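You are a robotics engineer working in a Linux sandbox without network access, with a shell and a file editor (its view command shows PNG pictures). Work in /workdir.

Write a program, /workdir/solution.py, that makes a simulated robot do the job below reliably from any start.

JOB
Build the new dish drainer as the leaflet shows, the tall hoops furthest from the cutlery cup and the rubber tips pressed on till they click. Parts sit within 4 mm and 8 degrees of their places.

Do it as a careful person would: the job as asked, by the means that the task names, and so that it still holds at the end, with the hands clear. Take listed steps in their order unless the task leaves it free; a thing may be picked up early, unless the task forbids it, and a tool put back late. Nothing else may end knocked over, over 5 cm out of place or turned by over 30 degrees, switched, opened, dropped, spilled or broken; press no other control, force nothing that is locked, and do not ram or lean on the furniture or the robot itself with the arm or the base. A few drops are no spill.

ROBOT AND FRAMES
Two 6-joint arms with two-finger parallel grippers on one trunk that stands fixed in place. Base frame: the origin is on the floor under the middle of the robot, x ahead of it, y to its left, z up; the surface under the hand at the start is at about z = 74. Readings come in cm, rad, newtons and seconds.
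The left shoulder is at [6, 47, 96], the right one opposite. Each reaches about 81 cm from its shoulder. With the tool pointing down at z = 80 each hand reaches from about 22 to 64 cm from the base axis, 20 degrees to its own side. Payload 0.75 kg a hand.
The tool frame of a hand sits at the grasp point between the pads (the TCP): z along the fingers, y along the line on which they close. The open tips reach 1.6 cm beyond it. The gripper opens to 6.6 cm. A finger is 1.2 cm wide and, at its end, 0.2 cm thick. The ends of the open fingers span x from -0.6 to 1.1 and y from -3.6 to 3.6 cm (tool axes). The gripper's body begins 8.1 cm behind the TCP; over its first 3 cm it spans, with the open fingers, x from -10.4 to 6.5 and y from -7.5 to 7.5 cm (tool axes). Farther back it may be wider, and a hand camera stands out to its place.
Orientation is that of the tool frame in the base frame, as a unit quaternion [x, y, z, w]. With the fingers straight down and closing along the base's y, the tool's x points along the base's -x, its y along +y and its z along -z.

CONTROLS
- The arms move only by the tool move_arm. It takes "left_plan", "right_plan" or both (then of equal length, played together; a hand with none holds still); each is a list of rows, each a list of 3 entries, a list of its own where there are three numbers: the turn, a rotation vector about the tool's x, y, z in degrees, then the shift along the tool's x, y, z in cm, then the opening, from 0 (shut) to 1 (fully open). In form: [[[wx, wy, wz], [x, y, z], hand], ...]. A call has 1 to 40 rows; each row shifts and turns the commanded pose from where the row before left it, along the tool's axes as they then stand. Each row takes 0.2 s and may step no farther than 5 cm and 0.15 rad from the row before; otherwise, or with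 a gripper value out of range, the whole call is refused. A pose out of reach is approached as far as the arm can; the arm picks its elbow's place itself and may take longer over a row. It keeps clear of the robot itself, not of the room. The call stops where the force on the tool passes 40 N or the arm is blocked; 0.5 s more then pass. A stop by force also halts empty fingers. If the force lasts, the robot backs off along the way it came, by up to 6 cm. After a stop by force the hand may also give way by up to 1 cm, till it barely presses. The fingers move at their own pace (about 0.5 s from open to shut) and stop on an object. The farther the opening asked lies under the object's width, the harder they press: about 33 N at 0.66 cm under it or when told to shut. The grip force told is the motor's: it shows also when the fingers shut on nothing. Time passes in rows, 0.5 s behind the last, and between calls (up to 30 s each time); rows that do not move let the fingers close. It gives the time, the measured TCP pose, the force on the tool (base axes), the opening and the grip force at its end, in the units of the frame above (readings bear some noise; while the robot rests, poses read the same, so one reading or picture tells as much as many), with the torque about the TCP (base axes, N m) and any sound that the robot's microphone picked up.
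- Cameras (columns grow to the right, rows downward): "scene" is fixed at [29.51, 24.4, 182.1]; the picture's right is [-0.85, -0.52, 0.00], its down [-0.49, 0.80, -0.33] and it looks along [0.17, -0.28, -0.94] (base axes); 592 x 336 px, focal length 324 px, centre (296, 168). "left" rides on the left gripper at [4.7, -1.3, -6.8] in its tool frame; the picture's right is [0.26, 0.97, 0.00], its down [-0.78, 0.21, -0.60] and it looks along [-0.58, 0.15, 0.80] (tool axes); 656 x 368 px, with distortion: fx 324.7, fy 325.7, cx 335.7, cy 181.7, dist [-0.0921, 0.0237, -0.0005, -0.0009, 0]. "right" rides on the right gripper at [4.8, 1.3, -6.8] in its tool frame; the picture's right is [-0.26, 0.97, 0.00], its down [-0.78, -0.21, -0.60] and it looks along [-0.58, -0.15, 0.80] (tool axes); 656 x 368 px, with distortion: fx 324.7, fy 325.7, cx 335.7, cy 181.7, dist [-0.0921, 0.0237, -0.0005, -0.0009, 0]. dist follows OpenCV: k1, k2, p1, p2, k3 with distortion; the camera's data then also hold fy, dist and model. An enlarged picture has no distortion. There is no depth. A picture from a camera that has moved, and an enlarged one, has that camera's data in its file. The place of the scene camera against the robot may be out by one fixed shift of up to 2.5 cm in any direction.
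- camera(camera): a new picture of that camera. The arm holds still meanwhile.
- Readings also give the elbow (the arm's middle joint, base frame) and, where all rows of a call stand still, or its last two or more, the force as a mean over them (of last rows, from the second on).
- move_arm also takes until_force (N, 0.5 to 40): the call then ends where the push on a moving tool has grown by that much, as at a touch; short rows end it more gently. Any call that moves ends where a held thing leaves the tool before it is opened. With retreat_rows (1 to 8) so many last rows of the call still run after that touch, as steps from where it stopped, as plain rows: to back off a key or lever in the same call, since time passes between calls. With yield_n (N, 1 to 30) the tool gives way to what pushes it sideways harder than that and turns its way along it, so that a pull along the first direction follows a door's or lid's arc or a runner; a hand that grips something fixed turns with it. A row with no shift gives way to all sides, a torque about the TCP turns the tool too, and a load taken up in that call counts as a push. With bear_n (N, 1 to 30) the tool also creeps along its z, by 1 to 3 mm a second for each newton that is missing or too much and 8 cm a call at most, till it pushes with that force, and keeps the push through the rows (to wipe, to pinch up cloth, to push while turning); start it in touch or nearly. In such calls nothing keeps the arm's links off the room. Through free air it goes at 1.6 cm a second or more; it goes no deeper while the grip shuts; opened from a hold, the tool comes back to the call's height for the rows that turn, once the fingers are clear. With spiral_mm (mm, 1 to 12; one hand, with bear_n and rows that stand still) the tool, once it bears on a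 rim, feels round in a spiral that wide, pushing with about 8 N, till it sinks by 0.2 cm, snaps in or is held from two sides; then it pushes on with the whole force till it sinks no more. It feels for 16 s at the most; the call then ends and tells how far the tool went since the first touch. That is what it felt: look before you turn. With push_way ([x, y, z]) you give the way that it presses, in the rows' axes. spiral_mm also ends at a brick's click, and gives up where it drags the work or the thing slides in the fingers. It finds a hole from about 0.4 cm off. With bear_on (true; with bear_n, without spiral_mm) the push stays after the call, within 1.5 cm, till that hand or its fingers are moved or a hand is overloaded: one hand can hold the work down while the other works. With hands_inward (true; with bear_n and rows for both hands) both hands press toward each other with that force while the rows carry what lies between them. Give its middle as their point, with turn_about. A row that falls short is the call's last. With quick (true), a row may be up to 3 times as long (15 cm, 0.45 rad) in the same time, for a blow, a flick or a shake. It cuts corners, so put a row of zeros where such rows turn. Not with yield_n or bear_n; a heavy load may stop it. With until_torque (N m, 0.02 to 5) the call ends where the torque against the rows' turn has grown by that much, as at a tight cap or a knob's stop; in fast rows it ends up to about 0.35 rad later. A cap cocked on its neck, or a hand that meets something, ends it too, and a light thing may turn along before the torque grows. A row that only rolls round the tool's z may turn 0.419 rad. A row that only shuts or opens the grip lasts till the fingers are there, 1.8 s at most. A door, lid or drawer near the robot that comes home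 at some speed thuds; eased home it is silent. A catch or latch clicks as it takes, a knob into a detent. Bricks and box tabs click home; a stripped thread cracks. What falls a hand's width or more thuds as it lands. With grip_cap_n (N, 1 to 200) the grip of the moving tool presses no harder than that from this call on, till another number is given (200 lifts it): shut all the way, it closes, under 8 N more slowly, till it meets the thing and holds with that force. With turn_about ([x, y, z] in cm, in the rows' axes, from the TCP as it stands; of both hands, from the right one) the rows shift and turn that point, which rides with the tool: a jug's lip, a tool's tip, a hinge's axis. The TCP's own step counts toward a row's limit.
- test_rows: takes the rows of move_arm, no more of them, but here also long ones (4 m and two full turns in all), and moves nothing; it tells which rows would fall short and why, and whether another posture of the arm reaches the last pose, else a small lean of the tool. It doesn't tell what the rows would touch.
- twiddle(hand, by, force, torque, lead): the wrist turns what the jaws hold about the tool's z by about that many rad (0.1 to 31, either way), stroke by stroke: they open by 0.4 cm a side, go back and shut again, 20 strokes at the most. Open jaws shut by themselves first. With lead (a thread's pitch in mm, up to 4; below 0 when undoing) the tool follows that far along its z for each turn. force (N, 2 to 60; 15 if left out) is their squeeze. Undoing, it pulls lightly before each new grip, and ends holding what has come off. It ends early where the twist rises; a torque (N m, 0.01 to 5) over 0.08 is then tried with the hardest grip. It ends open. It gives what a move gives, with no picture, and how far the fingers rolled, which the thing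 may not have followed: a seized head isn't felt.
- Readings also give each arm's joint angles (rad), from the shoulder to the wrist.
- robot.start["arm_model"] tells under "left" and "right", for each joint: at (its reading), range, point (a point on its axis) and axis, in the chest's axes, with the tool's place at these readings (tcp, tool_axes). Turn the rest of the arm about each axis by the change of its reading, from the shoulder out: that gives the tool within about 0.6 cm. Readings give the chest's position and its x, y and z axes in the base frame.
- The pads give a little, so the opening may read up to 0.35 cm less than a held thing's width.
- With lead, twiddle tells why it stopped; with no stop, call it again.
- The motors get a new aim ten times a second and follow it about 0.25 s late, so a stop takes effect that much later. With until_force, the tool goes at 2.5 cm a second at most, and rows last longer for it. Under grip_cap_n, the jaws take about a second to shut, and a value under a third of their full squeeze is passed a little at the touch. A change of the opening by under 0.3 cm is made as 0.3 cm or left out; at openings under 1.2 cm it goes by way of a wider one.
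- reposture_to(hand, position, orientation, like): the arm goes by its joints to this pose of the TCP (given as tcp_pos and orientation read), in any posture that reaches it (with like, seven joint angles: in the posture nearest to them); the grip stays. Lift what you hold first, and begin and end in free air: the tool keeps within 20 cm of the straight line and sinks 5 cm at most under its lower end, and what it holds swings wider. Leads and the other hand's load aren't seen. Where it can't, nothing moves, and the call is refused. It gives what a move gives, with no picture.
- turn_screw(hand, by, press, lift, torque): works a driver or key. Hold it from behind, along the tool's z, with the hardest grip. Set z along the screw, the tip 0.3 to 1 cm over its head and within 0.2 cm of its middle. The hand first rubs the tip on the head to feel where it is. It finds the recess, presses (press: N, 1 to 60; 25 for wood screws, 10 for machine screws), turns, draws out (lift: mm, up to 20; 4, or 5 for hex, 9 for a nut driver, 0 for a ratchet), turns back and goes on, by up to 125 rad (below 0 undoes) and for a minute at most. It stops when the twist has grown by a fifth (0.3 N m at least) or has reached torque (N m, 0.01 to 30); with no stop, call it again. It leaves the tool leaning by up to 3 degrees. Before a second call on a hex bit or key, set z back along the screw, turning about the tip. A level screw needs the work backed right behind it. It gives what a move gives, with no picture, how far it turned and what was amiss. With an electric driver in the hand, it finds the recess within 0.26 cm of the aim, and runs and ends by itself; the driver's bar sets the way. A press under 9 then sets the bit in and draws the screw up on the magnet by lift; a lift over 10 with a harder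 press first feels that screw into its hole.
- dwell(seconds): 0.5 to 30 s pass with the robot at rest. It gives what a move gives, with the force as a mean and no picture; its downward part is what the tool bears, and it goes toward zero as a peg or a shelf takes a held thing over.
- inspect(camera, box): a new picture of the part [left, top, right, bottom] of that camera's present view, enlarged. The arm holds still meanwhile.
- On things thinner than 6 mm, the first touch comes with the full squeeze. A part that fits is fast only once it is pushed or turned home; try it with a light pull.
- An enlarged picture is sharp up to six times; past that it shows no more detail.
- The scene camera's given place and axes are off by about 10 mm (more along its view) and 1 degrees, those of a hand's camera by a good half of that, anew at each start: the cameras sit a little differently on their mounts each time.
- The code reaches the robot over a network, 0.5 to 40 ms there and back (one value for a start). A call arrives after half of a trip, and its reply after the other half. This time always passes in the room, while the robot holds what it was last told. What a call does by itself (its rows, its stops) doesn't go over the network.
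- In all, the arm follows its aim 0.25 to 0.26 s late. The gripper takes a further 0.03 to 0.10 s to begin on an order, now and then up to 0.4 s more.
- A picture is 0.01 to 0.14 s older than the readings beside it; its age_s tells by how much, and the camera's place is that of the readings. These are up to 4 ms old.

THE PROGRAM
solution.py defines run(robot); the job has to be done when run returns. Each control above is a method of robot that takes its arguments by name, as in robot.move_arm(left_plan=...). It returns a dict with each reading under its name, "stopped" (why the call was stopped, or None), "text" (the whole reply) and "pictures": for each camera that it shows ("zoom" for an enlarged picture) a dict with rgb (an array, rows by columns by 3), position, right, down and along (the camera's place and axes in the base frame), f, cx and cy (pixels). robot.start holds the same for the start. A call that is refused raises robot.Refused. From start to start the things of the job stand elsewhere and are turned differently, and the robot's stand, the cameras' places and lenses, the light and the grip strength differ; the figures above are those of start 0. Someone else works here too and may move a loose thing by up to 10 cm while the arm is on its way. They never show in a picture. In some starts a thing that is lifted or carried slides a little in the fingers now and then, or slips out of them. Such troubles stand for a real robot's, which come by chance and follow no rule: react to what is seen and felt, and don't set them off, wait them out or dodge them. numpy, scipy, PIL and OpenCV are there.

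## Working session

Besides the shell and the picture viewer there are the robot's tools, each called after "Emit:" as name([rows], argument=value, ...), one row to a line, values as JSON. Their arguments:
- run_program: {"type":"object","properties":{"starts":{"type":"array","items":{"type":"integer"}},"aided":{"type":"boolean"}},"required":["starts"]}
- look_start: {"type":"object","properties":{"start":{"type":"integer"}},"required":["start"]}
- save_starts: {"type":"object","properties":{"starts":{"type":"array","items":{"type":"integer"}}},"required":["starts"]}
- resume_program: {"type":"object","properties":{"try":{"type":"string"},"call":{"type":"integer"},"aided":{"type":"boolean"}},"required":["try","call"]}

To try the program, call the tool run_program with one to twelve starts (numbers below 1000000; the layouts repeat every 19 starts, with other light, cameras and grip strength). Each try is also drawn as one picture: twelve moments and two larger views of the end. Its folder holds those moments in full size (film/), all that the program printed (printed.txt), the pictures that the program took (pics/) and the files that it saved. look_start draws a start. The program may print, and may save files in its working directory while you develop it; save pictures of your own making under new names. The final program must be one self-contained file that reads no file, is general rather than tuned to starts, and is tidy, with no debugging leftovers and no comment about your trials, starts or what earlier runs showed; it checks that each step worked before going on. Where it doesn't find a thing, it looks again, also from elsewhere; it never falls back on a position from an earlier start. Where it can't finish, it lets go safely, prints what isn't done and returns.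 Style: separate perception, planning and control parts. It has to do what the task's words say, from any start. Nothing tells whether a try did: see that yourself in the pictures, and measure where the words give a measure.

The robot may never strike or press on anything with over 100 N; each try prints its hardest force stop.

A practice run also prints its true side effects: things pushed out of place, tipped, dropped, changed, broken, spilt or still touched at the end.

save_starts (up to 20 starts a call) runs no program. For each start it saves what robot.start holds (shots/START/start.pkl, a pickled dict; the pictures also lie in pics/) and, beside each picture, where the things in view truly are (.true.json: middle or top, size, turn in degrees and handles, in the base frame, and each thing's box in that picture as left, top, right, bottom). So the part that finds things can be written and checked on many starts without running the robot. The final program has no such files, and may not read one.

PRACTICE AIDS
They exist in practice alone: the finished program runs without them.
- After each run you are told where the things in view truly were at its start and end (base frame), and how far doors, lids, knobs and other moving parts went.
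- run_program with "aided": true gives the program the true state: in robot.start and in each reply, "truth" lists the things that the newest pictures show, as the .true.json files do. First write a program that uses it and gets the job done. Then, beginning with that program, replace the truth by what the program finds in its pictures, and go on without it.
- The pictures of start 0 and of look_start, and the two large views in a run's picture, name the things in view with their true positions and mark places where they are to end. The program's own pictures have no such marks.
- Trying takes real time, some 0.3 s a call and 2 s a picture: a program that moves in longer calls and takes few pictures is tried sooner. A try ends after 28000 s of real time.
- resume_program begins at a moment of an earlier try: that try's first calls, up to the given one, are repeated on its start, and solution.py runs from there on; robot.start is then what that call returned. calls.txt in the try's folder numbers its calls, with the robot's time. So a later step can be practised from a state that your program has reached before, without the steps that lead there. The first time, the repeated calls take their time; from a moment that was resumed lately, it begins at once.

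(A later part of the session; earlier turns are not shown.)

View /workdir/view/m0.png

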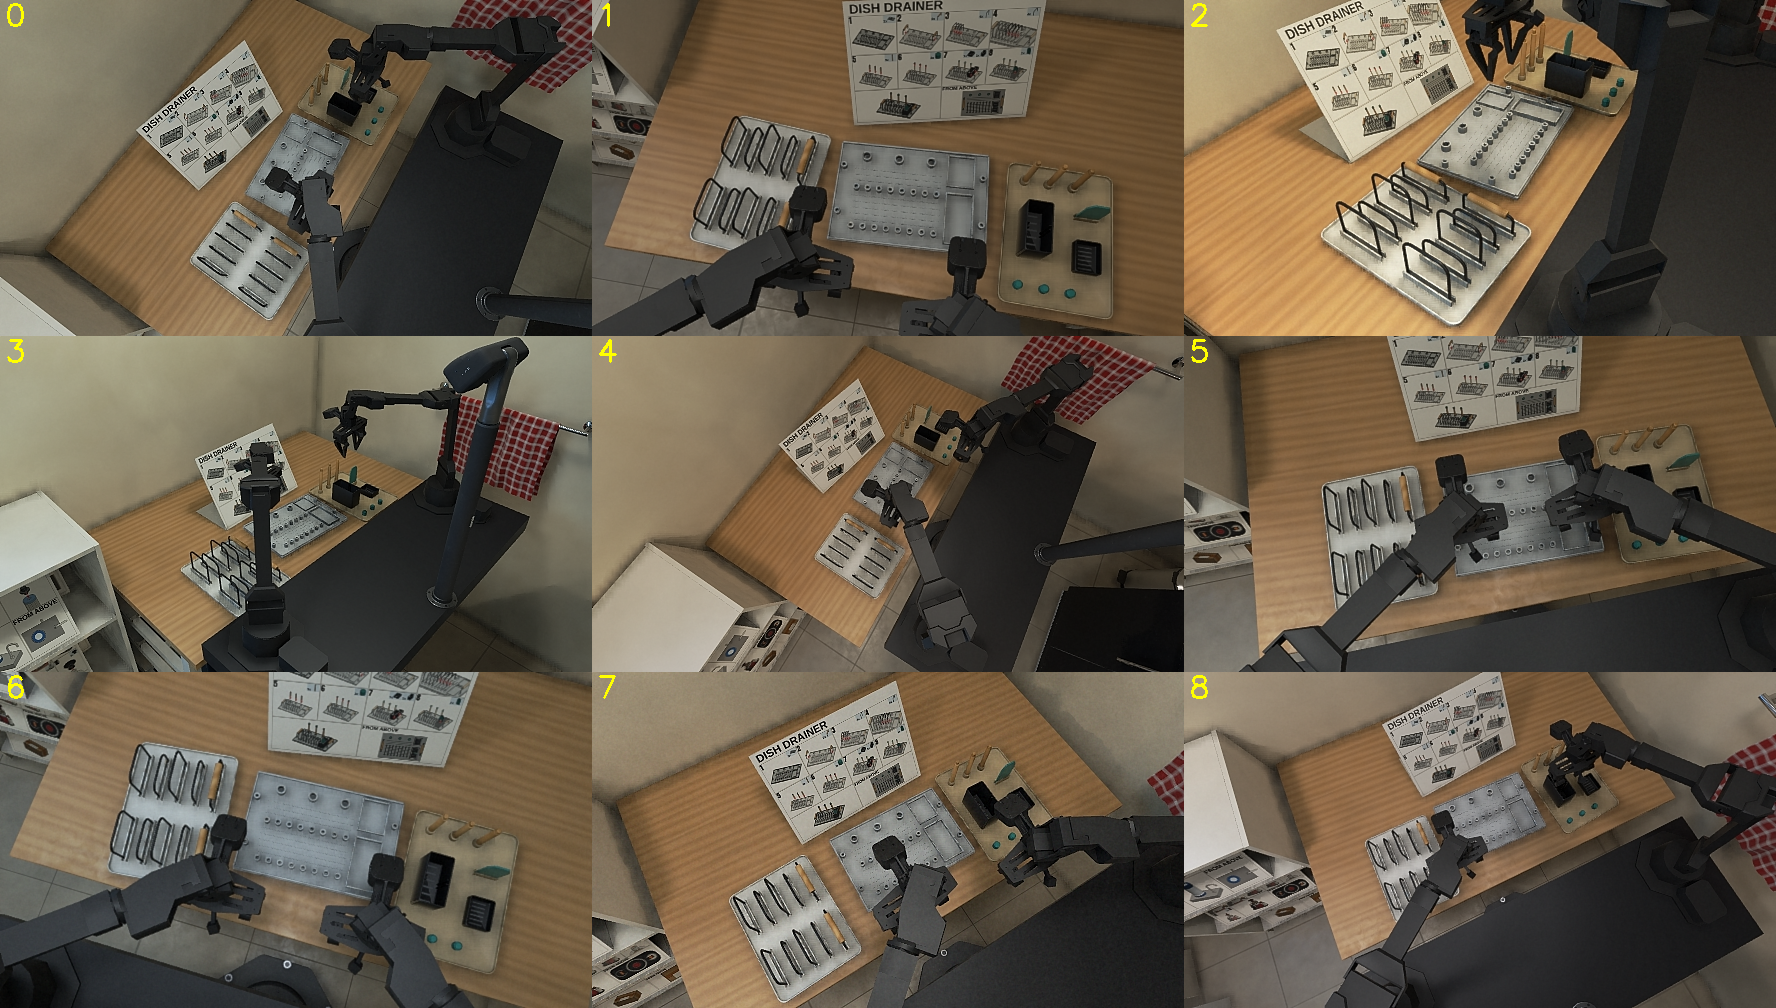

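View /workdir/view/m9.png

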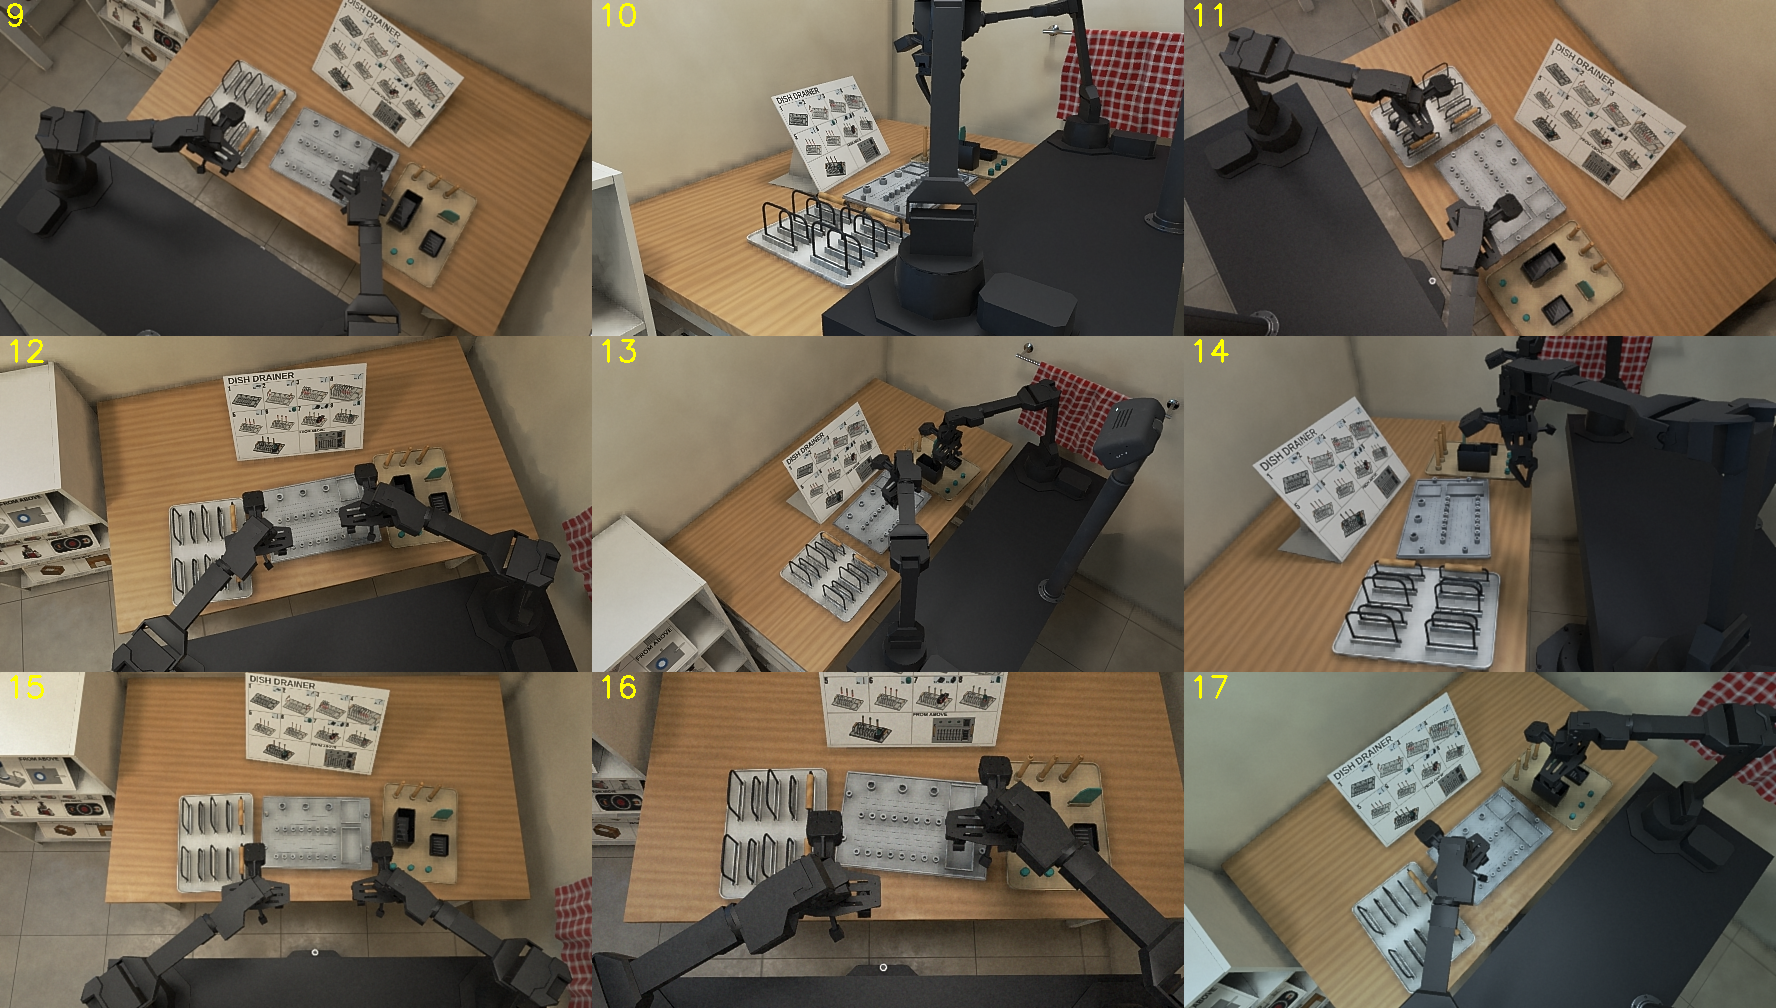

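```bash
cd /workdir; cat > solution.py <<'E'
import pickle
def run(robot):
    print([k for k in dir(robot) if not k.startswith('_')])
    print(robot.start.get('truth'))
    for b in [(248,0,452,125),(250,8,350,52),(350,8,450,52),(250,48,350,92),(350,48,450,92),(255,85,350,125),(345,82,440,122),(230,135,405,255),(400,155,530,320),(95,110,245,255)]:
        r=robot.inspect(camera='scene',box=list(b))
        print(r['text'], {k:(v if k!='rgb' else v.shape) for k,v in r['pictures']['zoom'].items()})
E
```

```text
(no output)
```

Emit:
run_program(starts=[1], aided=true)

```text
start 1: the program ran to its end; ended at 0 s after 10 calls; force stops 0; side effects: none; picture: runs/003_start1/film.png
truly, at the start (base frame, cm): drainer deck middle [56.7, 0.9, 75.5], turned -87.0 degrees; tall plate hoop middle [62.3, 42.8, 79.3], turned -95.0 degrees; tall plate hoop middle [46.2, 35.6, 79.3], turned -95.0 degrees; tall plate hoop middle [61.6, 34.3, 79.3], turned -95.0 degrees; tall plate hoop middle [47.0, 44.2, 79.3], turned -95.0 degrees; low saucer hoop middle [61.9, 38.6, 77.6], turned -95.0 degrees; low saucer hoop middle [45.8, 31.4, 77.6], turned -95.0 degrees; low saucer hoop middle [61.2, 30.0, 77.6], turned -95.0 degrees; low saucer hoop middle [46.6, 39.9, 77.6], turned -95.0 degrees; beech drainer handle middle [60.8, 25.7, 77.4], turned -95.0 degrees; beech drainer handle middle [45.5, 27.1, 77.4], turned -95.0 degrees; beech glass post middle [64.6, -24.5, 80.4], turned -90.0 degrees; beech glass post middle [64.6, -30.0, 80.4], turned -90.0 degrees; beech glass post middle [64.6, -35.5, 80.4], turned -90.0 degrees; black cutlery cup middle [52.3, -26.4, 78.4], turned -90.0 degrees; teal cutlery divider middle [57.7, -38.5, 79.3], turned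 -90.0 degrees
truly, at the end (base frame, cm): drainer deck middle [56.7, 0.9, 75.5], turned -87.0 degrees; tall plate hoop middle [62.3, 42.8, 79.3], turned -95.0 degrees; tall plate hoop middle [46.2, 35.6, 79.3], turned -95.0 degrees; tall plate hoop middle [61.6, 34.3, 79.3], turned -95.0 degrees; tall plate hoop middle [47.0, 44.2, 79.3], turned -95.0 degrees; low saucer hoop middle [61.9, 38.6, 77.6], turned -95.0 degrees; low saucer hoop middle [45.8, 31.4, 77.6], turned -95.0 degrees; low saucer hoop middle [61.2, 30.0, 77.6], turned -95.0 degrees; low saucer hoop middle [46.6, 39.9, 77.6], turned -95.0 degrees; beech drainer handle middle [60.8, 25.7, 77.4], turned -95.0 degrees; beech drainer handle middle [45.5, 27.1, 77.4], turned -95.0 degrees; beech glass post middle [64.6, -24.5, 80.4], turned -90.0 degrees; beech glass post middle [64.6, -30.0, 80.4], turned -90.0 degrees; beech glass post middle [64.6, -35.5, 80.4], turned -90.0 degrees; black cutlery cup middle [52.3, -26.4, 78.4], turned -90.0 degrees; teal cutlery divider middle [57.7, -38.5, 79.3], turned -90.0 degrees
f': 2732.5, 'cx': 272.3, 'cy': 985.0, 'age_s': 0.102, 'rgb': (336, 592, 3)}
5.92 times; it has an f, cx and cy of its own {'position': array([ 22.38,   1.02, 177.01]), 'right': array([ 0.1477, -0.989 ,  0.    ]), 'down': array([-0.9282, -0.1386, -0.3454]), 'along': array([ 0.3416,  0.051 , -0.9385]), 'f': 2732.5, 'cx': -319.7, 'cy': 985.0, 'age_s': 0.085, 'rgb': (336, 592, 3)}
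5.92 times; it has an f, cx and cy of its own {'position': array([ 22.38,   1.02, 177.01]), 'right': array([ 0.1477, -0.989 ,  0.    ]), 'down': array([-0.9282, -0.1386, -0.3454]), 'along': array([ 0.3416,  0.051 , -0.9385]), 'f': 2732.5, 'cx': 272.3, 'cy': 748.2, 'age_s': 0.092, 'rgb': (336, 592, 3)}
5.92 times; it has an f, cx and cy of its own {'position': array([ 22.38,   1.02, 177.01]), 'right': array([ 0.1477, -0.989 ,  0.    ]), 'down': array([-0.9282, -0.1386, -0.3454]), 'along': array([ 0.3416,  0.051 , -0.9385]), 'f': 2732.5, 'cx': -319.7, 'cy': 748.2, 'age_s': 0.098, 'rgb': (336, 592, 3)}
6.23 times; it has an f, cx and cy of its own {'position': array([ 22.38,   1.02, 177.01]), 'right': array([ 0.1477, -0.989 ,  0.    ]), 'down': array([-0.9282, -0.1386, -0.3454]), 'along': array([ 0.3416,  0.051 , -0.9385]), 'f': 2876.3, 'cx': 255.5, 'cy': 560.6, 'age_s': 0.095, 'rgb': (336, 592, 3)}
6.23 times; it has an f, cx and cy of its own {'position': array([ 22.38,   1.02, 177.01]), 'right': array([ 0.1477, -0.989 ,  0.    ]), 'down': array([-0.9282, -0.1386, -0.3454]), 'along': array([ 0.3416,  0.051 , -0.9385]), 'f': 2876.3, 'cx': -305.3, 'cy': 579.3, 'age_s': 0.101, 'rgb': (336, 592, 3)}
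2.80 times; it has an f, cx and cy of its own {'position': array([ 22.38,   1.02, 177.01]), 'right': array([ 0.1477, -0.989 ,  0.    ]), 'down': array([-0.9282, -0.1386, -0.3454]), 'along': array([ 0.3416,  0.051 , -0.9385]), 'f': 1292.4, 'cx': 235.8, 'cy': 92.4, 'age_s': 0.085, 'rgb': (336, 592, 3)}
2.04 times; it has an f, cx and cy of its own {'position': array([ 22.38,   1.02, 177.01]), 'right': array([ 0.1477, -0.989 ,  0.    ]), 'down': array([-0.9282, -0.1386, -0.3454]), 'along': array([ 0.3416,  0.051 , -0.9385]), 'f': 939.9, 'cx': -10.8, 'cy': 26.5, 'age_s': 0.091, 'rgb': (336, 592, 3)}
2.32 times; it has an f, cx and cy of its own {'position': array([ 22.38,   1.02, 177.01]), 'right': array([ 0.1477, -0.989 ,  0.    ]), 'down': array([-0.9282, -0.1386, -0.3454]), 'along': array([ 0.3416,  0.051 , -0.9385]), 'f': 1069.6, 'cx': 588.0, 'cy': 134.4, 'age_s': 0.088, 'rgb': (336, 592, 3)}
```

```bash
cd /workdir; ls runs/003_start1 runs/003_start1/pics; head -c 1500 runs/003_start1/printed.txt; cat > tile.py <<'E'
import sys, cv2, numpy as np
# usage: tile.py out ncols scale files...
out=sys.argv[1]; n=int(sys.argv[2]); sc=float(sys.argv[3]); fs=sys.argv[4:]
ims=[]
for f in fs:
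    im=cv2.imread(f)
    if sc!=1: im=cv2.resize(im,None,fx=sc,fy=sc,interpolation=cv2.INTER_AREA if sc<1 else cv2.INTER_CUBIC)
    cv2.putText(im,f.split('/')[-1][:-4],(3,14),0,0.5,(0,255,255),1)
    ims.append(im)
h=max(i.shape[0] for i in ims); w=max(i.shape[1] for i in ims)
ims=[cv2.copyMakeBorder(i,0,h-i.shape[0],0,w-i.shape[1],0) for i in ims]
while len(ims)%n: ims.append(np.zeros_like(ims[0]))
cv2.imwrite(out,np.vstack([np.hstack(ims[j:j+n]) for j in range(0,len(ims),n)]))
E
python3 tile.py view/t.png 2 1.3 $(ls runs/003_start1/pics/*zoom*.png | sed -n 2,7p)
```

```text
runs/003_start1:
calls.txt
film
film.png
pics
printed.txt
solution.py

runs/003_start1/pics:
000_left.json
000_left.png
000_right.json
000_right.png
000_scene.json
000_scene.png
001_zoom.json
001_zoom.png
002_zoom.json
002_zoom.png
003_zoom.json
003_zoom.png
004_zoom.json
004_zoom.png
005_zoom.json
005_zoom.png
006_zoom.json
006_zoom.png
007_zoom.json
007_zoom.png
008_zoom.json
008_zoom.png
009_zoom.json
009_zoom.png
010_zoom.json
010_zoom.png
['Refused', 'start']
[{'name': 'drainer deck', 'centre': [56.7, 0.9, 75.5], 'size': [35.0, 24.0, 3.0], 'yaw': -87.0, 'tilt': 0, 'foot_top_z': [74.0, 77.0]}, {'name': 'tall plate hoop', 'centre': [62.3, 42.8, 79.3], 'size': [0.6, 9.8, 9.9], 'yaw': -95.0, 'tilt': 0, 'foot_top_z': [74.4, 84.3]}, {'name': 'tall plate hoop', 'centre': [46.2, 35.6, 79.3], 'size': [0.6, 9.8, 9.9], 'yaw': -95.0, 'tilt': 0, 'foot_top_z': [74.4, 84.3]}, {'name': 'tall plate hoop', 'centre': [61.6, 34.3, 79.3], 'size': [0.6, 9.8, 9.9], 'yaw': -95.0, 'tilt': 0, 'foot_top_z': [74.4, 84.3]}, {'name': 'tall plate hoop', 'centre': [47.0, 44.2, 79.3], 'size': [0.6, 9.8, 9.9], 'yaw': -95.0, 'tilt': 0, 'foot_top_z': [74.4, 84.3]}, {'name': 'low saucer hoop', 'centre': [61.9, 38.6, 77.6], 'size':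 [0.6, 9.8, 6.4], 'yaw': -95.0, 'tilt': 0, 'foot_top_z': [74.4, 80.8]}, {'name': 'low saucer hoop', 'centre': [45.8, 31.4, 77.6], 'size': [0.6, 9.8, 6.4], 'yaw': -95.0, 'tilt': 0, 'foot_top_z': [74.4, 80.8]}, {'name': 'low saucer hoop', 'centre': [61.2, 30.0, 77.6], 'size': [0.6, 9.8, 6.4], 'yaw': -95.0, 'tilt': 0, 'foot_top_z': [74.4, 80.8]}, {'name': 'low saucer hoop', 'centre': [46.6, 39.9, 77.6], 'size': [0.6, 9.8, 6.4], 'yaw': -95.0, 'tilt': 0, 'foot_top_z': [74.4, 80.8]}, {'name': 'beech drainer handle', 'centre': [60.8, 25.7, 77.4], 'size': [1.6, 11.8, 6.0], 'yaw': -95.0, 'tilt': 0, 'foot_top_z': [74.4, 80.4]}, {'name': 'beech drainer handle', 'centre': [45.5, 27.1, 77.4], 'size': [1.6, 11.8, 6.0], 'yaw': -95.0, '
```

View /workdir/view/t.png

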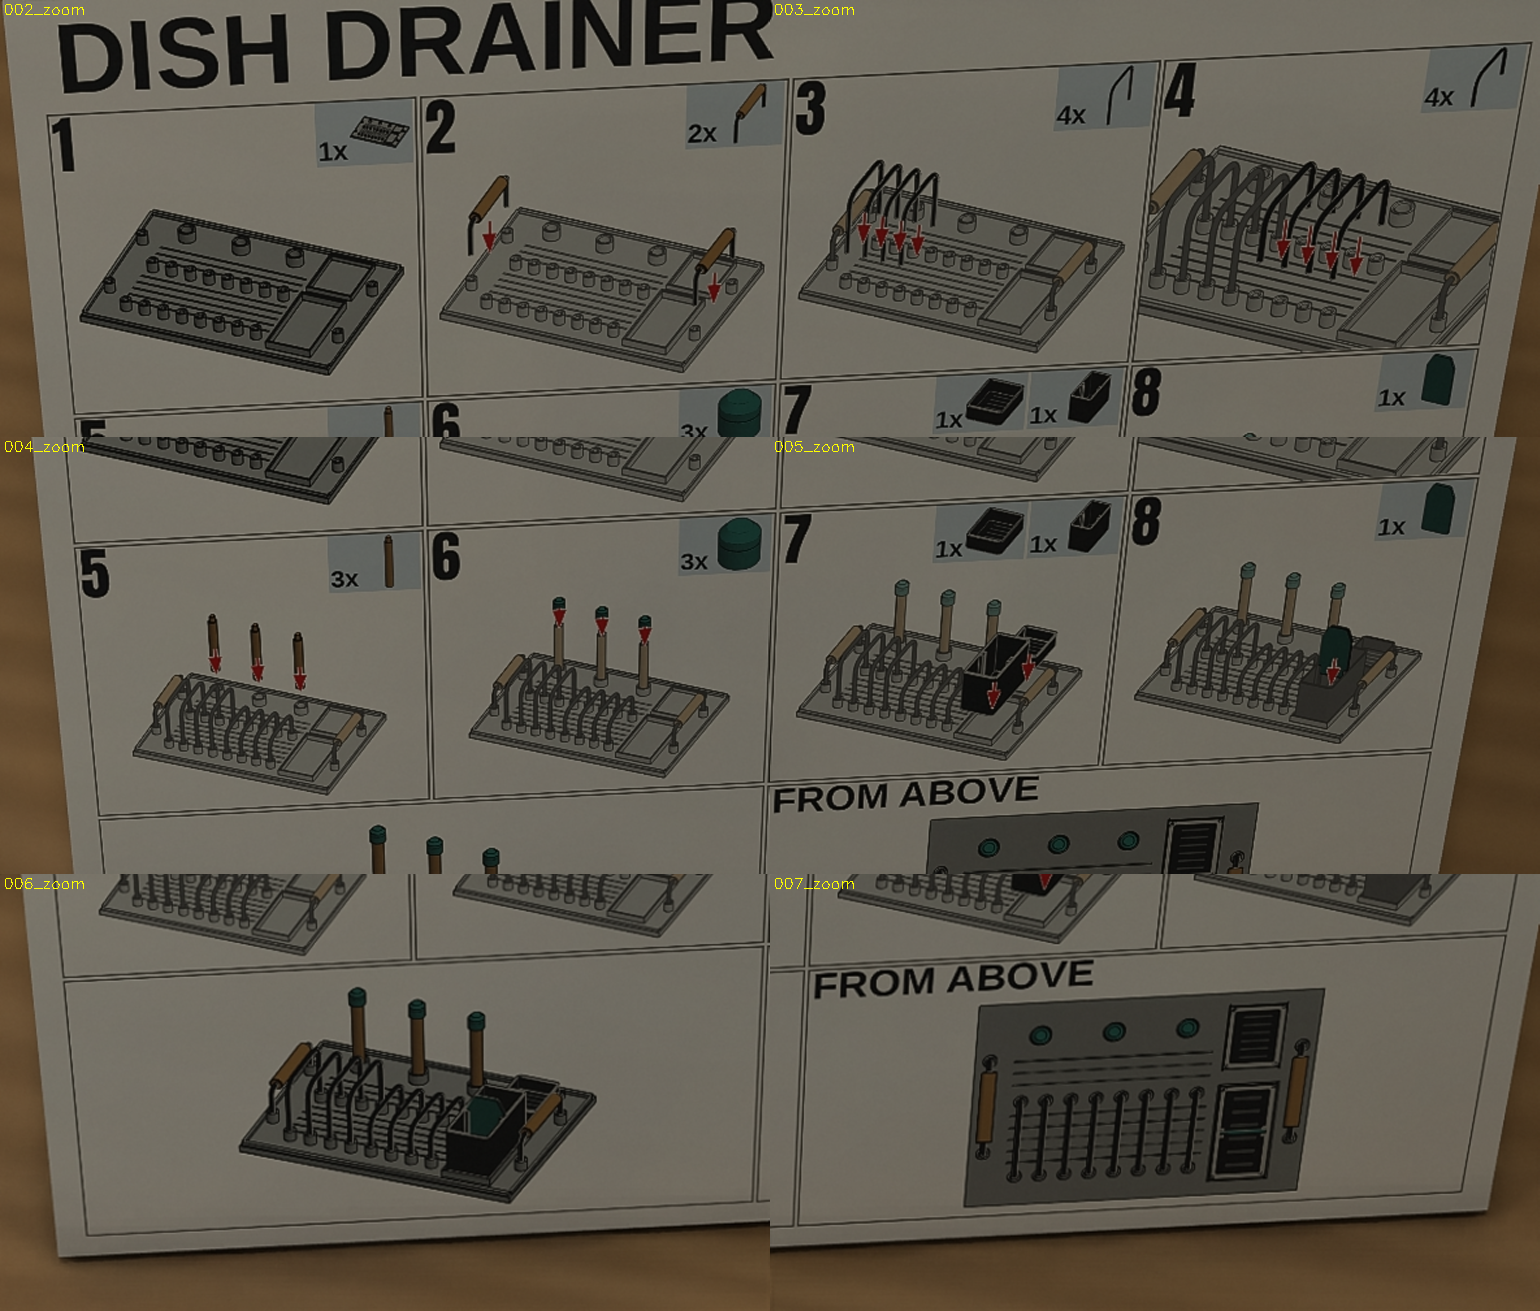

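```bash
cd /workdir; python3 tile.py view/t.png 2 1.3 $(ls runs/003_start1/pics/*zoom*.png | sed -n 8,10p)
```

```text
(no output)
```

View /workdir/view/t.png

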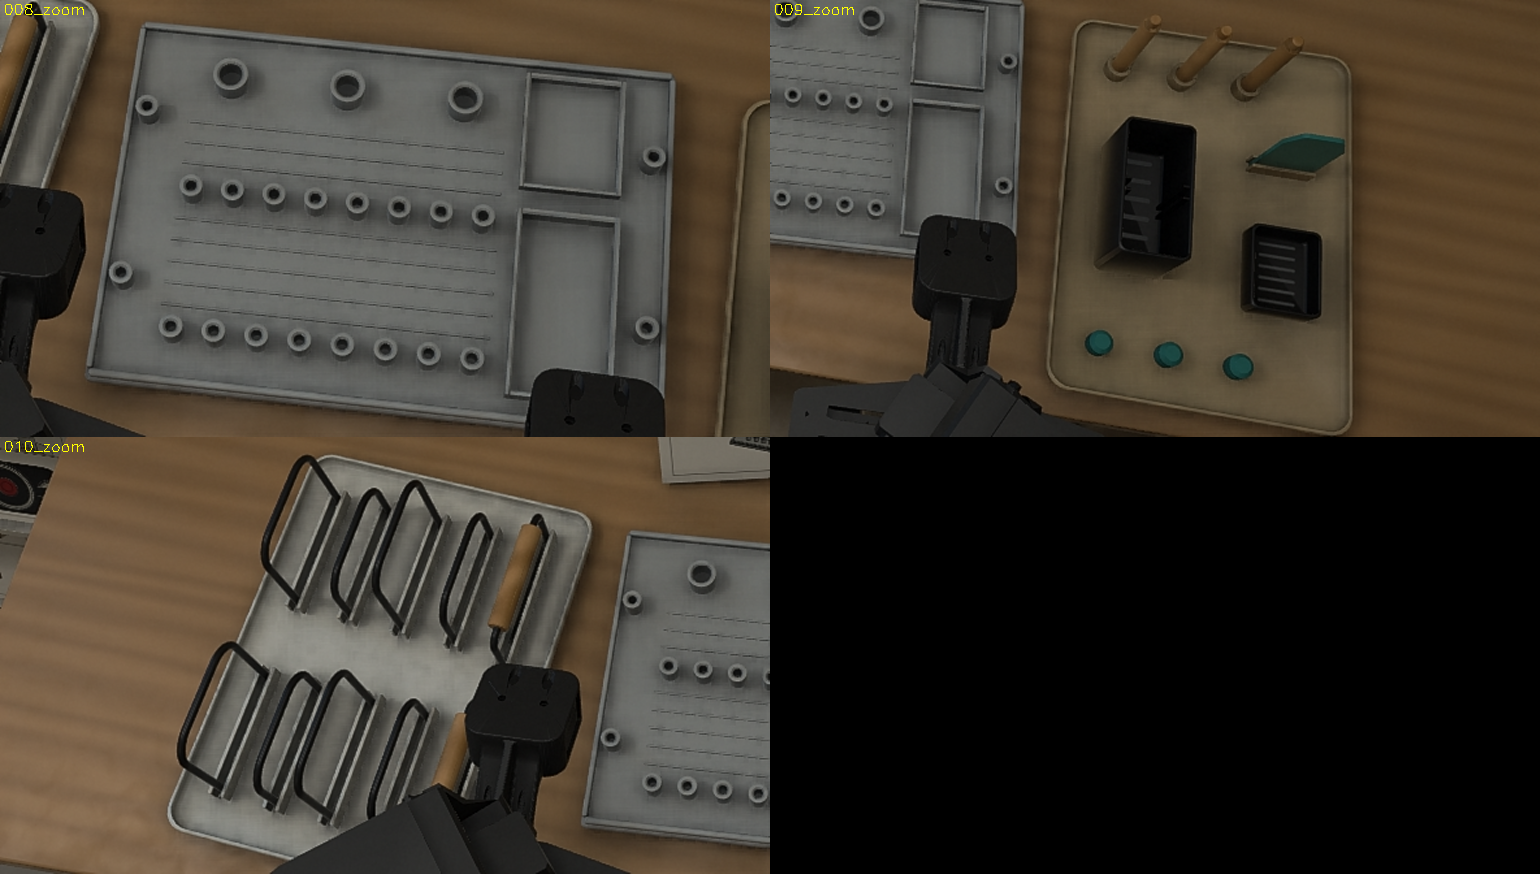

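```bash
cd /workdir; cat > solution.py <<'E'
import pickle, time, os, numpy as np
from scipy.spatial.transform import Rotation as Rot
def run(robot):
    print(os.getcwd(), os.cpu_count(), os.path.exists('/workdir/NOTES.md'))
    def show(tag,r):
        print(tag, r['clock'], r['left_tcp_pos'], r['left_orientation'], r['left_joint angles'], r['left_contact_force'], r['stopped'], list(r.get('pictures',{})))
    show('start',robot.start)
    t=time.time()
    r=robot.move_arm(left_plan=[[[0,0,0],[0,0,0],1]]); print(r['text']); print(r.keys()); show('zero',r); print(time.time()-t)
    for k in range(3):
        t=time.time(); r=robot.move_arm(left_plan=[[[0,0,0],[0,0,0],1]]); show('zero',r); print(time.time()-t)
    for d in ([-4,0,0],[4,0,0],[0,4,0],[0,-4,0],[0,0,4],[0,0,-4]):
        t=time.time(); r=robot.move_arm(left_plan=[[[0,0,0],d,1]]); show(str(d),r)
        r=robot.dwell(seconds=1); show('  dwell',r)
        r=robot.dwell(seconds=3); show('  dwell',r); print(time.time()-t)
    for k in range(8):
        r=robot.move_arm(left_plan=[[[0,0,0],[0,0,0.1],1]]); show('z+.1',r)
    for k in range(8):
        r=robot.move_arm(left_plan=[[[0,0,0],[-0.1,0,0],1]]); show('x-.1',r)
    for k in range(8):
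        r=robot.move_arm(left_plan=[[[0,0,0],[0.1,0,0],1]]); show('x+.1',r)
    r=robot.test_rows(left_plan=[[[0,0,0],[-40,0,0],1]]); print(r)
    r=robot.test_rows(left_plan=[[[0,0,0],[-4,0,0],1]]); print(r)
    t=time.time(); r=robot.camera(camera='left'); print(r.keys(), r['text'], time.time()-t)
    t=time.time(); r=robot.inspect(camera='left',box=[200,100,400,200]); print(r.keys(), r['text'], time.time()-t)
E
```

```text
(no output)
```

Emit:
run_program(starts=[1])

```text
start 1: the program ran to its end; ended at 56 s after 50 calls; force stops 0; side effects: none; picture: runs/004_start1/film.png
truly, at the start (base frame, cm): drainer deck middle [56.7, 0.9, 75.5], turned -87.0 degrees; tall plate hoop middle [62.3, 42.8, 79.3], turned -95.0 degrees; tall plate hoop middle [46.2, 35.6, 79.3], turned -95.0 degrees; tall plate hoop middle [61.6, 34.3, 79.3], turned -95.0 degrees; tall plate hoop middle [47.0, 44.2, 79.3], turned -95.0 degrees; low saucer hoop middle [61.9, 38.6, 77.6], turned -95.0 degrees; low saucer hoop middle [45.8, 31.4, 77.6], turned -95.0 degrees; low saucer hoop middle [61.2, 30.0, 77.6], turned -95.0 degrees; low saucer hoop middle [46.6, 39.9, 77.6], turned -95.0 degrees; beech drainer handle middle [60.8, 25.7, 77.4], turned -95.0 degrees; beech drainer handle middle [45.5, 27.1, 77.4], turned -95.0 degrees; beech glass post middle [64.6, -24.5, 80.4], turned -90.0 degrees; beech glass post middle [64.6, -30.0, 80.4], turned -90.0 degrees; beech glass post middle [64.6, -35.5, 80.4], turned -90.0 degrees; black cutlery cup middle [52.3, -26.4, 78.4], turned -90.0 degrees; teal cutlery divider middle [57.7, -38.5, 79.3], turned -90.0 degrees
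truly, at the end (base frame, cm): drainer deck middle [56.7, 0.9, 75.5], turned -87.0 degrees; tall plate hoop middle [62.3, 42.8, 79.3], turned -95.0 degrees; tall plate hoop middle [46.2, 35.6, 79.3], turned -95.0 degrees; tall plate hoop middle [61.6, 34.3, 79.3], turned -95.0 degrees; tall plate hoop middle [47.0, 44.2, 79.3], turned -95.0 degrees; low saucer hoop middle [61.9, 38.6, 77.6], turned -95.0 degrees; low saucer hoop middle [45.8, 31.4, 77.6], turned -95.0 degrees; low saucer hoop middle [61.2, 30.0, 77.6], turned -95.0 degrees; low saucer hoop middle [46.6, 39.9, 77.6], turned -95.0 degrees; beech drainer handle middle [60.8, 25.7, 77.4], turned -95.0 degrees; beech drainer handle middle [45.5, 27.1, 77.4], turned -95.0 degrees; beech glass post middle [64.6, -24.5, 80.4], turned -90.0 degrees; beech glass post middle [64.6, -30.0, 80.4], turned -90.0 degrees; beech glass post middle [64.6, -35.5, 80.4], turned -90.0 degrees; black cutlery cup middle [52.3, -26.4, 78.4], turned -90.0 degrees; teal cutlery divider middle [57.7, -38.5, 79.3], turned -90.0 degrees
 46.0 [32.55, 14.45, 100.38] [0.002, 1.0, 0.01, -0.009] [0.887, 0.234, 0.0, 1.45, 0.0, 1.485, 0.881] [-1.5, 2.8, -2.8] None []
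x-.1 46.7 [32.54, 14.46, 100.4] [0.002, 1.0, 0.011, -0.01] [0.887, 0.234, 0.0, 1.45, 0.0, 1.485, 0.881] [-4.2, 5.4, -4.4] None []
x-.1 47.5 [32.55, 14.46, 100.41] [0.002, 1.0, 0.011, -0.009] [0.887, 0.234, 0.0, 1.45, 0.0, 1.485, 0.881] [-4.3, 4.3, -4.3] None []
x-.1 48.2 [32.64, 14.43, 100.54] [0.003, 1.0, 0.01, -0.008] [0.885, 0.234, 0.0, 1.445, 0.0, 1.487, 0.88] [-7.6, 6.5, -3.3] None []
x-.1 48.9 [32.77, 14.44, 100.65] [0.002, 1.0, 0.009, -0.007] [0.881, 0.234, 0.0, 1.442, 0.0, 1.487, 0.876] [-7.4, 6.4, -4.1] None []
x-.1 49.7 [32.85, 14.48, 100.69] [0.002, 1.0, 0.008, -0.007] [0.88, 0.236, 0.0, 1.442, 0.0, 1.487, 0.876] [-7.0, 7.9, -3.9] None []
x+.1 50.4 [32.89, 14.45, 100.7] [0.002, 1.0, 0.008, -0.007] [0.88, 0.236, 0.0, 1.438, 0.0, 1.489, 0.876] [-4.0, 4.6, -1.5] None []
x+.1 51.2 [32.89, 14.44, 100.7] [0.002, 1.0, 0.008, -0.007] [0.88, 0.237, 0.0, 1.438, 0.0, 1.489, 0.876] [-2.2, 2.8, -0.4] None []
x+.1 51.9 [32.93, 14.43, 100.69] [0.002, 1.0, 0.007, -0.006] [0.88, 0.237, 0.0, 1.438, 0.0, 1.487, 0.876] [1.4, -0.9, 2.3] None []
x+.1 52.6 [32.93, 14.43, 100.66] [0.002, 1.0, 0.007, -0.006] [0.88, 0.237, 0.0, 1.438, 0.0, 1.485, 0.876] [4.2, -4.3, 3.5] None []
x+.1 53.4 [32.92, 14.43, 100.66] [0.002, 1.0, 0.007, -0.006] [0.88, 0.237, 0.0, 1.44, 0.0, 1.485, 0.876] [4.3, -5.0, 2.2] None []
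x+.1 54.1 [32.83, 14.43, 100.58] [0.002, 1.0, 0.009, -0.007] [0.881, 0.236, 0.0, 1.442, 0.0, 1.485, 0.878] [5.9, -5.4, 2.1] None []
x+.1 54.9 [32.75, 14.43, 100.52] [0.002, 1.0, 0.01, -0.008] [0.883, 0.236, 0.0, 1.445, 0.0, 1.485, 0.88] [6.6, -6.6, 2.3] None []
x+.1 55.6 [32.65, 14.39, 100.45] [0.002, 1.0, 0.01, -0.008] [0.885, 0.236, 0.0, 1.447, 0.0, 1.485, 0.881] [6.3, -6.3, 2.5] None []
{'stopped': None, 'text': 'left hand would fall short: row 1 (row 1: the arm is stretched; short by 22.1 cm and 0.0 rad; no clear posture reaches the last pose from here)', 'left hand would fall short': 'row 1 (row 1: the arm is stretched; short by 22.1 cm and 0.0 rad; no clear posture reaches the last pose from here)', 'pictures': {}}
{'stopped': None, 'text': 'every row is in reach', 'every row is in reach': '', 'pictures': {}}
dict_keys(['stopped', 'text', 'taken', 'pictures']) taken 0.8909695148468018
dict_keys(['stopped', 'text', '3.23 times; it has an f, cx and cy of its own', 'pictures']) 3.23 times; it has an f, cx and cy of its own 0.6182153224945068
```

```bash
cd /workdir; head -75 runs/004_start1/printed.txt | cut -c1-220; head -5 runs/004_start1/calls.txt | cut -c1-200
```

```text
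/workdir/runs/004_start1 2 True
start 0.0 [32.36, 14.38, 101.4] [0.002, 1.0, 0.008, -0.006] [0.892, 0.222, 0.0, 1.435, 0.0, 1.504, 0.887] [-0.8, -0.2, 0.0] None ['scene', 'right', 'left']
clock: 0.8
left_tcp_pos: [32.34, 14.4, 101.4]
left_orientation: [0.002, 1.0, 0.008, -0.006]
left_contact_force: [-2.8, 0.9, -1.1]
left_mean force: [-0.86, 1.4, -0.83]
left_torque: [-0.06, -0.09, 0.0]
left_opening: 6.6
left_gripper_force: 0.1
left_joint angles: [0.892, 0.222, 0.0, 1.435, 0.0, 1.506, 0.887]
left_elbow: [13.81, 37.31, 124.01]
right_tcp_pos: [27.69, -8.27, 104.81]
right_orientation: [-0.002, 1.0, -0.009, -0.004]
right_contact_force: [2.6, 3.8, 2.2]
right_mean force: [1.9, 3.18, 2.64]
right_torque: [-0.11, 0.17, 0.05]
right_opening: 6.6
right_gripper_force: 0.1
right_joint angles: [1.059, 0.311, 0.0, 1.19, 0.0, 1.658, 1.056]
right_elbow: [13.3, -34.0, 122.7]
left joints allow a turn about the tool's z of: [3.84, -2.094]
chest position: [0.01, 0.02, 96.01]
chest axes: [[1.0, 0.0, 0.0], [0.0, 1.0, 0.0], [0.0, 0.0, 1.0]]
dict_keys(['stopped', 'text', 'clock', 'left_tcp_pos', 'left_orientation', 'left_contact_force', 'left_mean force', 'left_torque', 'left_opening', 'left_gripper_force', 'left_joint angles', 'left_elbow', 'right_tcp_pos',
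zero 0.8 [32.34, 14.4, 101.4] [0.002, 1.0, 0.008, -0.006] [0.892, 0.222, 0.0, 1.435, 0.0, 1.506, 0.887] [-2.8, 0.9, -1.1] None []
0.2718040943145752
zero 1.5 [32.34, 14.4, 101.4] [0.002, 1.0, 0.008, -0.006] [0.892, 0.222, 0.0, 1.435, 0.0, 1.506, 0.887] [-0.7, 1.8, -1.2] None []
0.23403477668762207
zero 2.2 [32.34, 14.4, 101.4] [0.002, 1.0, 0.008, -0.006] [0.892, 0.222, 0.0, 1.435, 0.0, 1.506, 0.887] [-1.7, 1.9, -0.1] None []
0.24437212944030762
zero 3.0 [32.35, 14.4, 101.41] [0.002, 1.0, 0.008, -0.006] [0.892, 0.222, 0.0, 1.435, 0.0, 1.506, 0.887] [-0.7, 1.1, -0.9] None []
0.22319865226745605
[-4, 0, 0] 3.7 [36.17, 14.59, 101.44] [-0.001, 1.0, 0.008, -0.008] [0.82, 0.309, 0.0, 1.307, 0.0, 1.548, 0.82] [-7.2, 7.9, -4.3] None []
  dwell 5.2 [36.28, 14.54, 101.48] [0.0, 1.0, 0.008, -0.008] [0.82, 0.311, 0.0, 1.302, 0.0, 1.55, 0.819] [-8.2, 8.3, -2.9] None []
  dwell 8.8 [36.31, 14.52, 101.5] [0.0, 1.0, 0.008, -0.007] [0.82, 0.312, 0.0, 1.3, 0.0, 1.55, 0.819] [-5.8, 6.8, -2.7] None []
1.612051248550415
[4, 0, 0] 9.5 [32.83, 14.22, 101.11] [0.005, 1.0, 0.011, -0.009] [0.885, 0.246, 0.0, 1.41, 0.0, 1.517, 0.874] [7.3, -9.1, 2.5] None []
  dwell 11.1 [32.76, 14.31, 101.07] [0.004, 1.0, 0.012, -0.01] [0.885, 0.243, 0.0, 1.415, 0.0, 1.515, 0.876] [7.2, -9.3, 2.0] None []
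  dwell 14.6 [32.73, 14.33, 101.08] [0.004, 1.0, 0.012, -0.01] [0.885, 0.243, 0.0, 1.417, 0.0, 1.515, 0.876] [6.7, -7.8, 1.8] None []
1.7500553131103516
[0, 4, 0] 15.3 [32.7, 18.04, 101.28] [0.0, 1.0, 0.01, -0.01] [0.826, 0.143, 0.0, 1.548, 0.0, 1.48, 0.824] [7.2, -8.1, 2.0] None []
  dwell 16.9 [32.61, 18.13, 101.19] [0.001, 1.0, 0.011, -0.01] [0.826, 0.141, 0.0, 1.553, 0.0, 1.478, 0.822] [7.0, -7.9, 1.4] None []
  dwell 20.4 [32.59, 18.17, 101.19] [0.001, 1.0, 0.011, -0.01] [0.826, 0.14, 0.0, 1.555, 0.0, 1.478, 0.822] [6.2, -7.3, 0.8] None []
1.585059404373169
[0, -4, 0] 21.1 [32.46, 14.7, 101.6] [0.004, 1.0, 0.009, -0.007] [0.885, 0.218, 0.0, 1.435, 0.0, 1.511, 0.876] [-6.0, 8.1, -3.7] None []
  dwell 22.7 [32.48, 14.63, 101.63] [0.003, 1.0, 0.008, -0.007] [0.885, 0.22, 0.0, 1.429, 0.0, 1.513, 0.876] [-5.7, 8.0, -3.2] None []
  dwell 26.2 [32.5, 14.6, 101.65] [0.003, 1.0, 0.008, -0.006] [0.885, 0.22, 0.0, 1.428, 0.0, 1.513, 0.876] [-4.3, 7.2, -1.6] None []
1.6399331092834473
[0, 0, 4] 26.9 [32.63, 14.49, 98.08] [0.004, 1.0, 0.004, -0.003] [0.885, 0.236, 0.0, 1.527, 0.0, 1.391, 0.878] [0.4, 0.1, 2.8] None []
  dwell 28.5 [32.64, 14.48, 97.95] [0.004, 1.0, 0.004, -0.003] [0.885, 0.237, 0.0, 1.529, 0.0, 1.386, 0.878] [0.9, -0.1, 3.7] None []
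  dwell 32.0 [32.62, 14.52, 97.91] [0.003, 1.0, 0.005, -0.004] [0.885, 0.237, 0.0, 1.531, 0.0, 1.386, 0.878] [-0.8, -0.2, 2.4] None []
1.7717540264129639
[0, 0, -4] 32.8 [32.5, 14.6, 100.49] [0.004, 1.0, 0.016, -0.013] [0.885, 0.237, 0.0, 1.443, 0.0, 1.501, 0.878] [0.8, -0.1, -3.9] None []
  dwell 34.3 [32.49, 14.6, 100.59] [0.004, 1.0, 0.016, -0.013] [0.885, 0.237, 0.0, 1.44, 0.0, 1.506, 0.878] [0.2, -0.5, -4.8] None []
  dwell 37.8 [32.53, 14.59, 100.7] [0.004, 1.0, 0.015, -0.012] [0.885, 0.236, 0.0, 1.438, 0.0, 1.506, 0.878] [0.7, -0.5, -3.2] None []
1.9786055088043213
z+.1 38.6 [32.54, 14.58, 100.72] [0.004, 1.0, 0.015, -0.012] [0.885, 0.236, 0.0, 1.438, 0.0, 1.506, 0.878] [4.8, -4.5, -0.9] None []
z+.1 39.3 [32.57, 14.54, 100.73] [0.004, 1.0, 0.013, -0.011] [0.885, 0.236, 0.0, 1.438, 0.0, 1.503, 0.878] [5.9, -4.2, 0.3] None []
z+.1 40.0 [32.56, 14.5, 100.74] [0.004, 1.0, 0.012, -0.011] [0.885, 0.236, 0.0, 1.438, 0.0, 1.501, 0.878] [4.2, -5.0, -0.7] None []
z+.1 40.8 [32.6, 14.45, 100.74] [0.003, 1.0, 0.011, -0.01] [0.885, 0.236, 0.0, 1.438, 0.0, 1.497, 0.88] [6.5, -6.0, 1.2] None []
z+.1 41.5 [32.62, 14.46, 100.61] [0.002, 1.0, 0.01, -0.009] [0.885, 0.236, 0.0, 1.442, 0.0, 1.492, 0.88] [8.0, -8.5, 2.3] None []
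z+.1 42.3 [32.62, 14.41, 100.61] [0.002, 1.0, 0.009, -0.008] [0.887, 0.236, 0.0, 1.443, 0.0, 1.491, 0.881] [6.0, -5.8, 2.7] None []
z+.1 43.0 [32.61, 14.41, 100.58] [0.002, 1.0, 0.009, -0.008] [0.887, 0.236, 0.0, 1.443, 0.0, 1.489, 0.881] [6.8, -6.1, 2.3] None []
z+.1 43.8 [32.59, 14.42, 100.38] [0.002, 1.0, 0.01, -0.009] [0.887, 0.236, 0.0, 1.45, 0.0, 1.484, 0.881] [6.6, -6.1, 3.0] None []
x-.1 44.5 [32.58, 14.42, 100.37] [0.002, 1.0, 0.01, -0.009] [0.887, 0.234, 0.0, 1.452, 0.0, 1.482, 0.881] [4.7, -4.1, 1.1] None []
x-.1 45.2 [32.57, 14.43, 100.37] [0.002, 1.0, 0.01, -0.009] [0.887, 0.234, 0.0, 1.452, 0.0, 1.484, 0.881] [2.4, -2.1, -0.2] None []
x-.1 46.0 [32.55, 14.45, 100.38] [0.002, 1.0, 0.01, -0.009] [0.887, 0.234, 0.0, 1.45, 0.0, 1.485, 0.881] [-1.5, 2.8, -2.8] None []
x-.1 46.7 [32.54, 14.46, 100.4] [0.002, 1.0, 0.011, -0.01] [0.887, 0.234, 0.0, 1.45, 0.0, 1.485, 0.881] [-4.2, 5.4, -4.4] None []
x-.1 47.5 [32.55, 14.46, 100.41] [0.002, 1.0, 0.011, -0.009] [0.887, 0.234, 0.0, 1.45, 0.0, 1.485, 0.881] [-4.3, 4.3, -4.3] None []
x-.1 48.2 [32.64, 14.43, 100.54] [0.003, 1.0, 0.01, -0.008] [0.885, 0.234, 0.0, 1.445, 0.0, 1.487, 0.88] [-7.6, 6.5, -3.3] None []
x-.1 48.9 [32.77, 14.44, 100.65] [0.002, 1.0, 0.009, -0.007] [0.881, 0.234, 0.0, 1.442, 0.0, 1.487, 0.876] [-7.4, 6.4, -4.1] None []
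x-.1 49.7 [32.85, 14.48, 100.69] [0.002, 1.0, 0.008, -0.007] [0.88, 0.236, 0.0, 1.442, 0.0, 1.487, 0.876] [-7.0, 7.9, -3.9] None []
x+.1 50.4 [32.89, 14.45, 100.7] [0.002, 1.0, 0.008, -0.007] [0.88, 0.236, 0.0, 1.438, 0.0, 1.489, 0.876] [-4.0, 4.6, -1.5] None []
x+.1 51.2 [32.89, 14.44, 100.7] [0.002, 1.0, 0.008, -0.007] [0.88, 0.237, 0.0, 1.438, 0.0, 1.489, 0.876] [-2.2, 2.8, -0.4] None []
1 0.8 s move_arm
2 1.5 s move_arm
3 2.2 s move_arm
4 3.0 s move_arm
5 3.7 s move_arm
```

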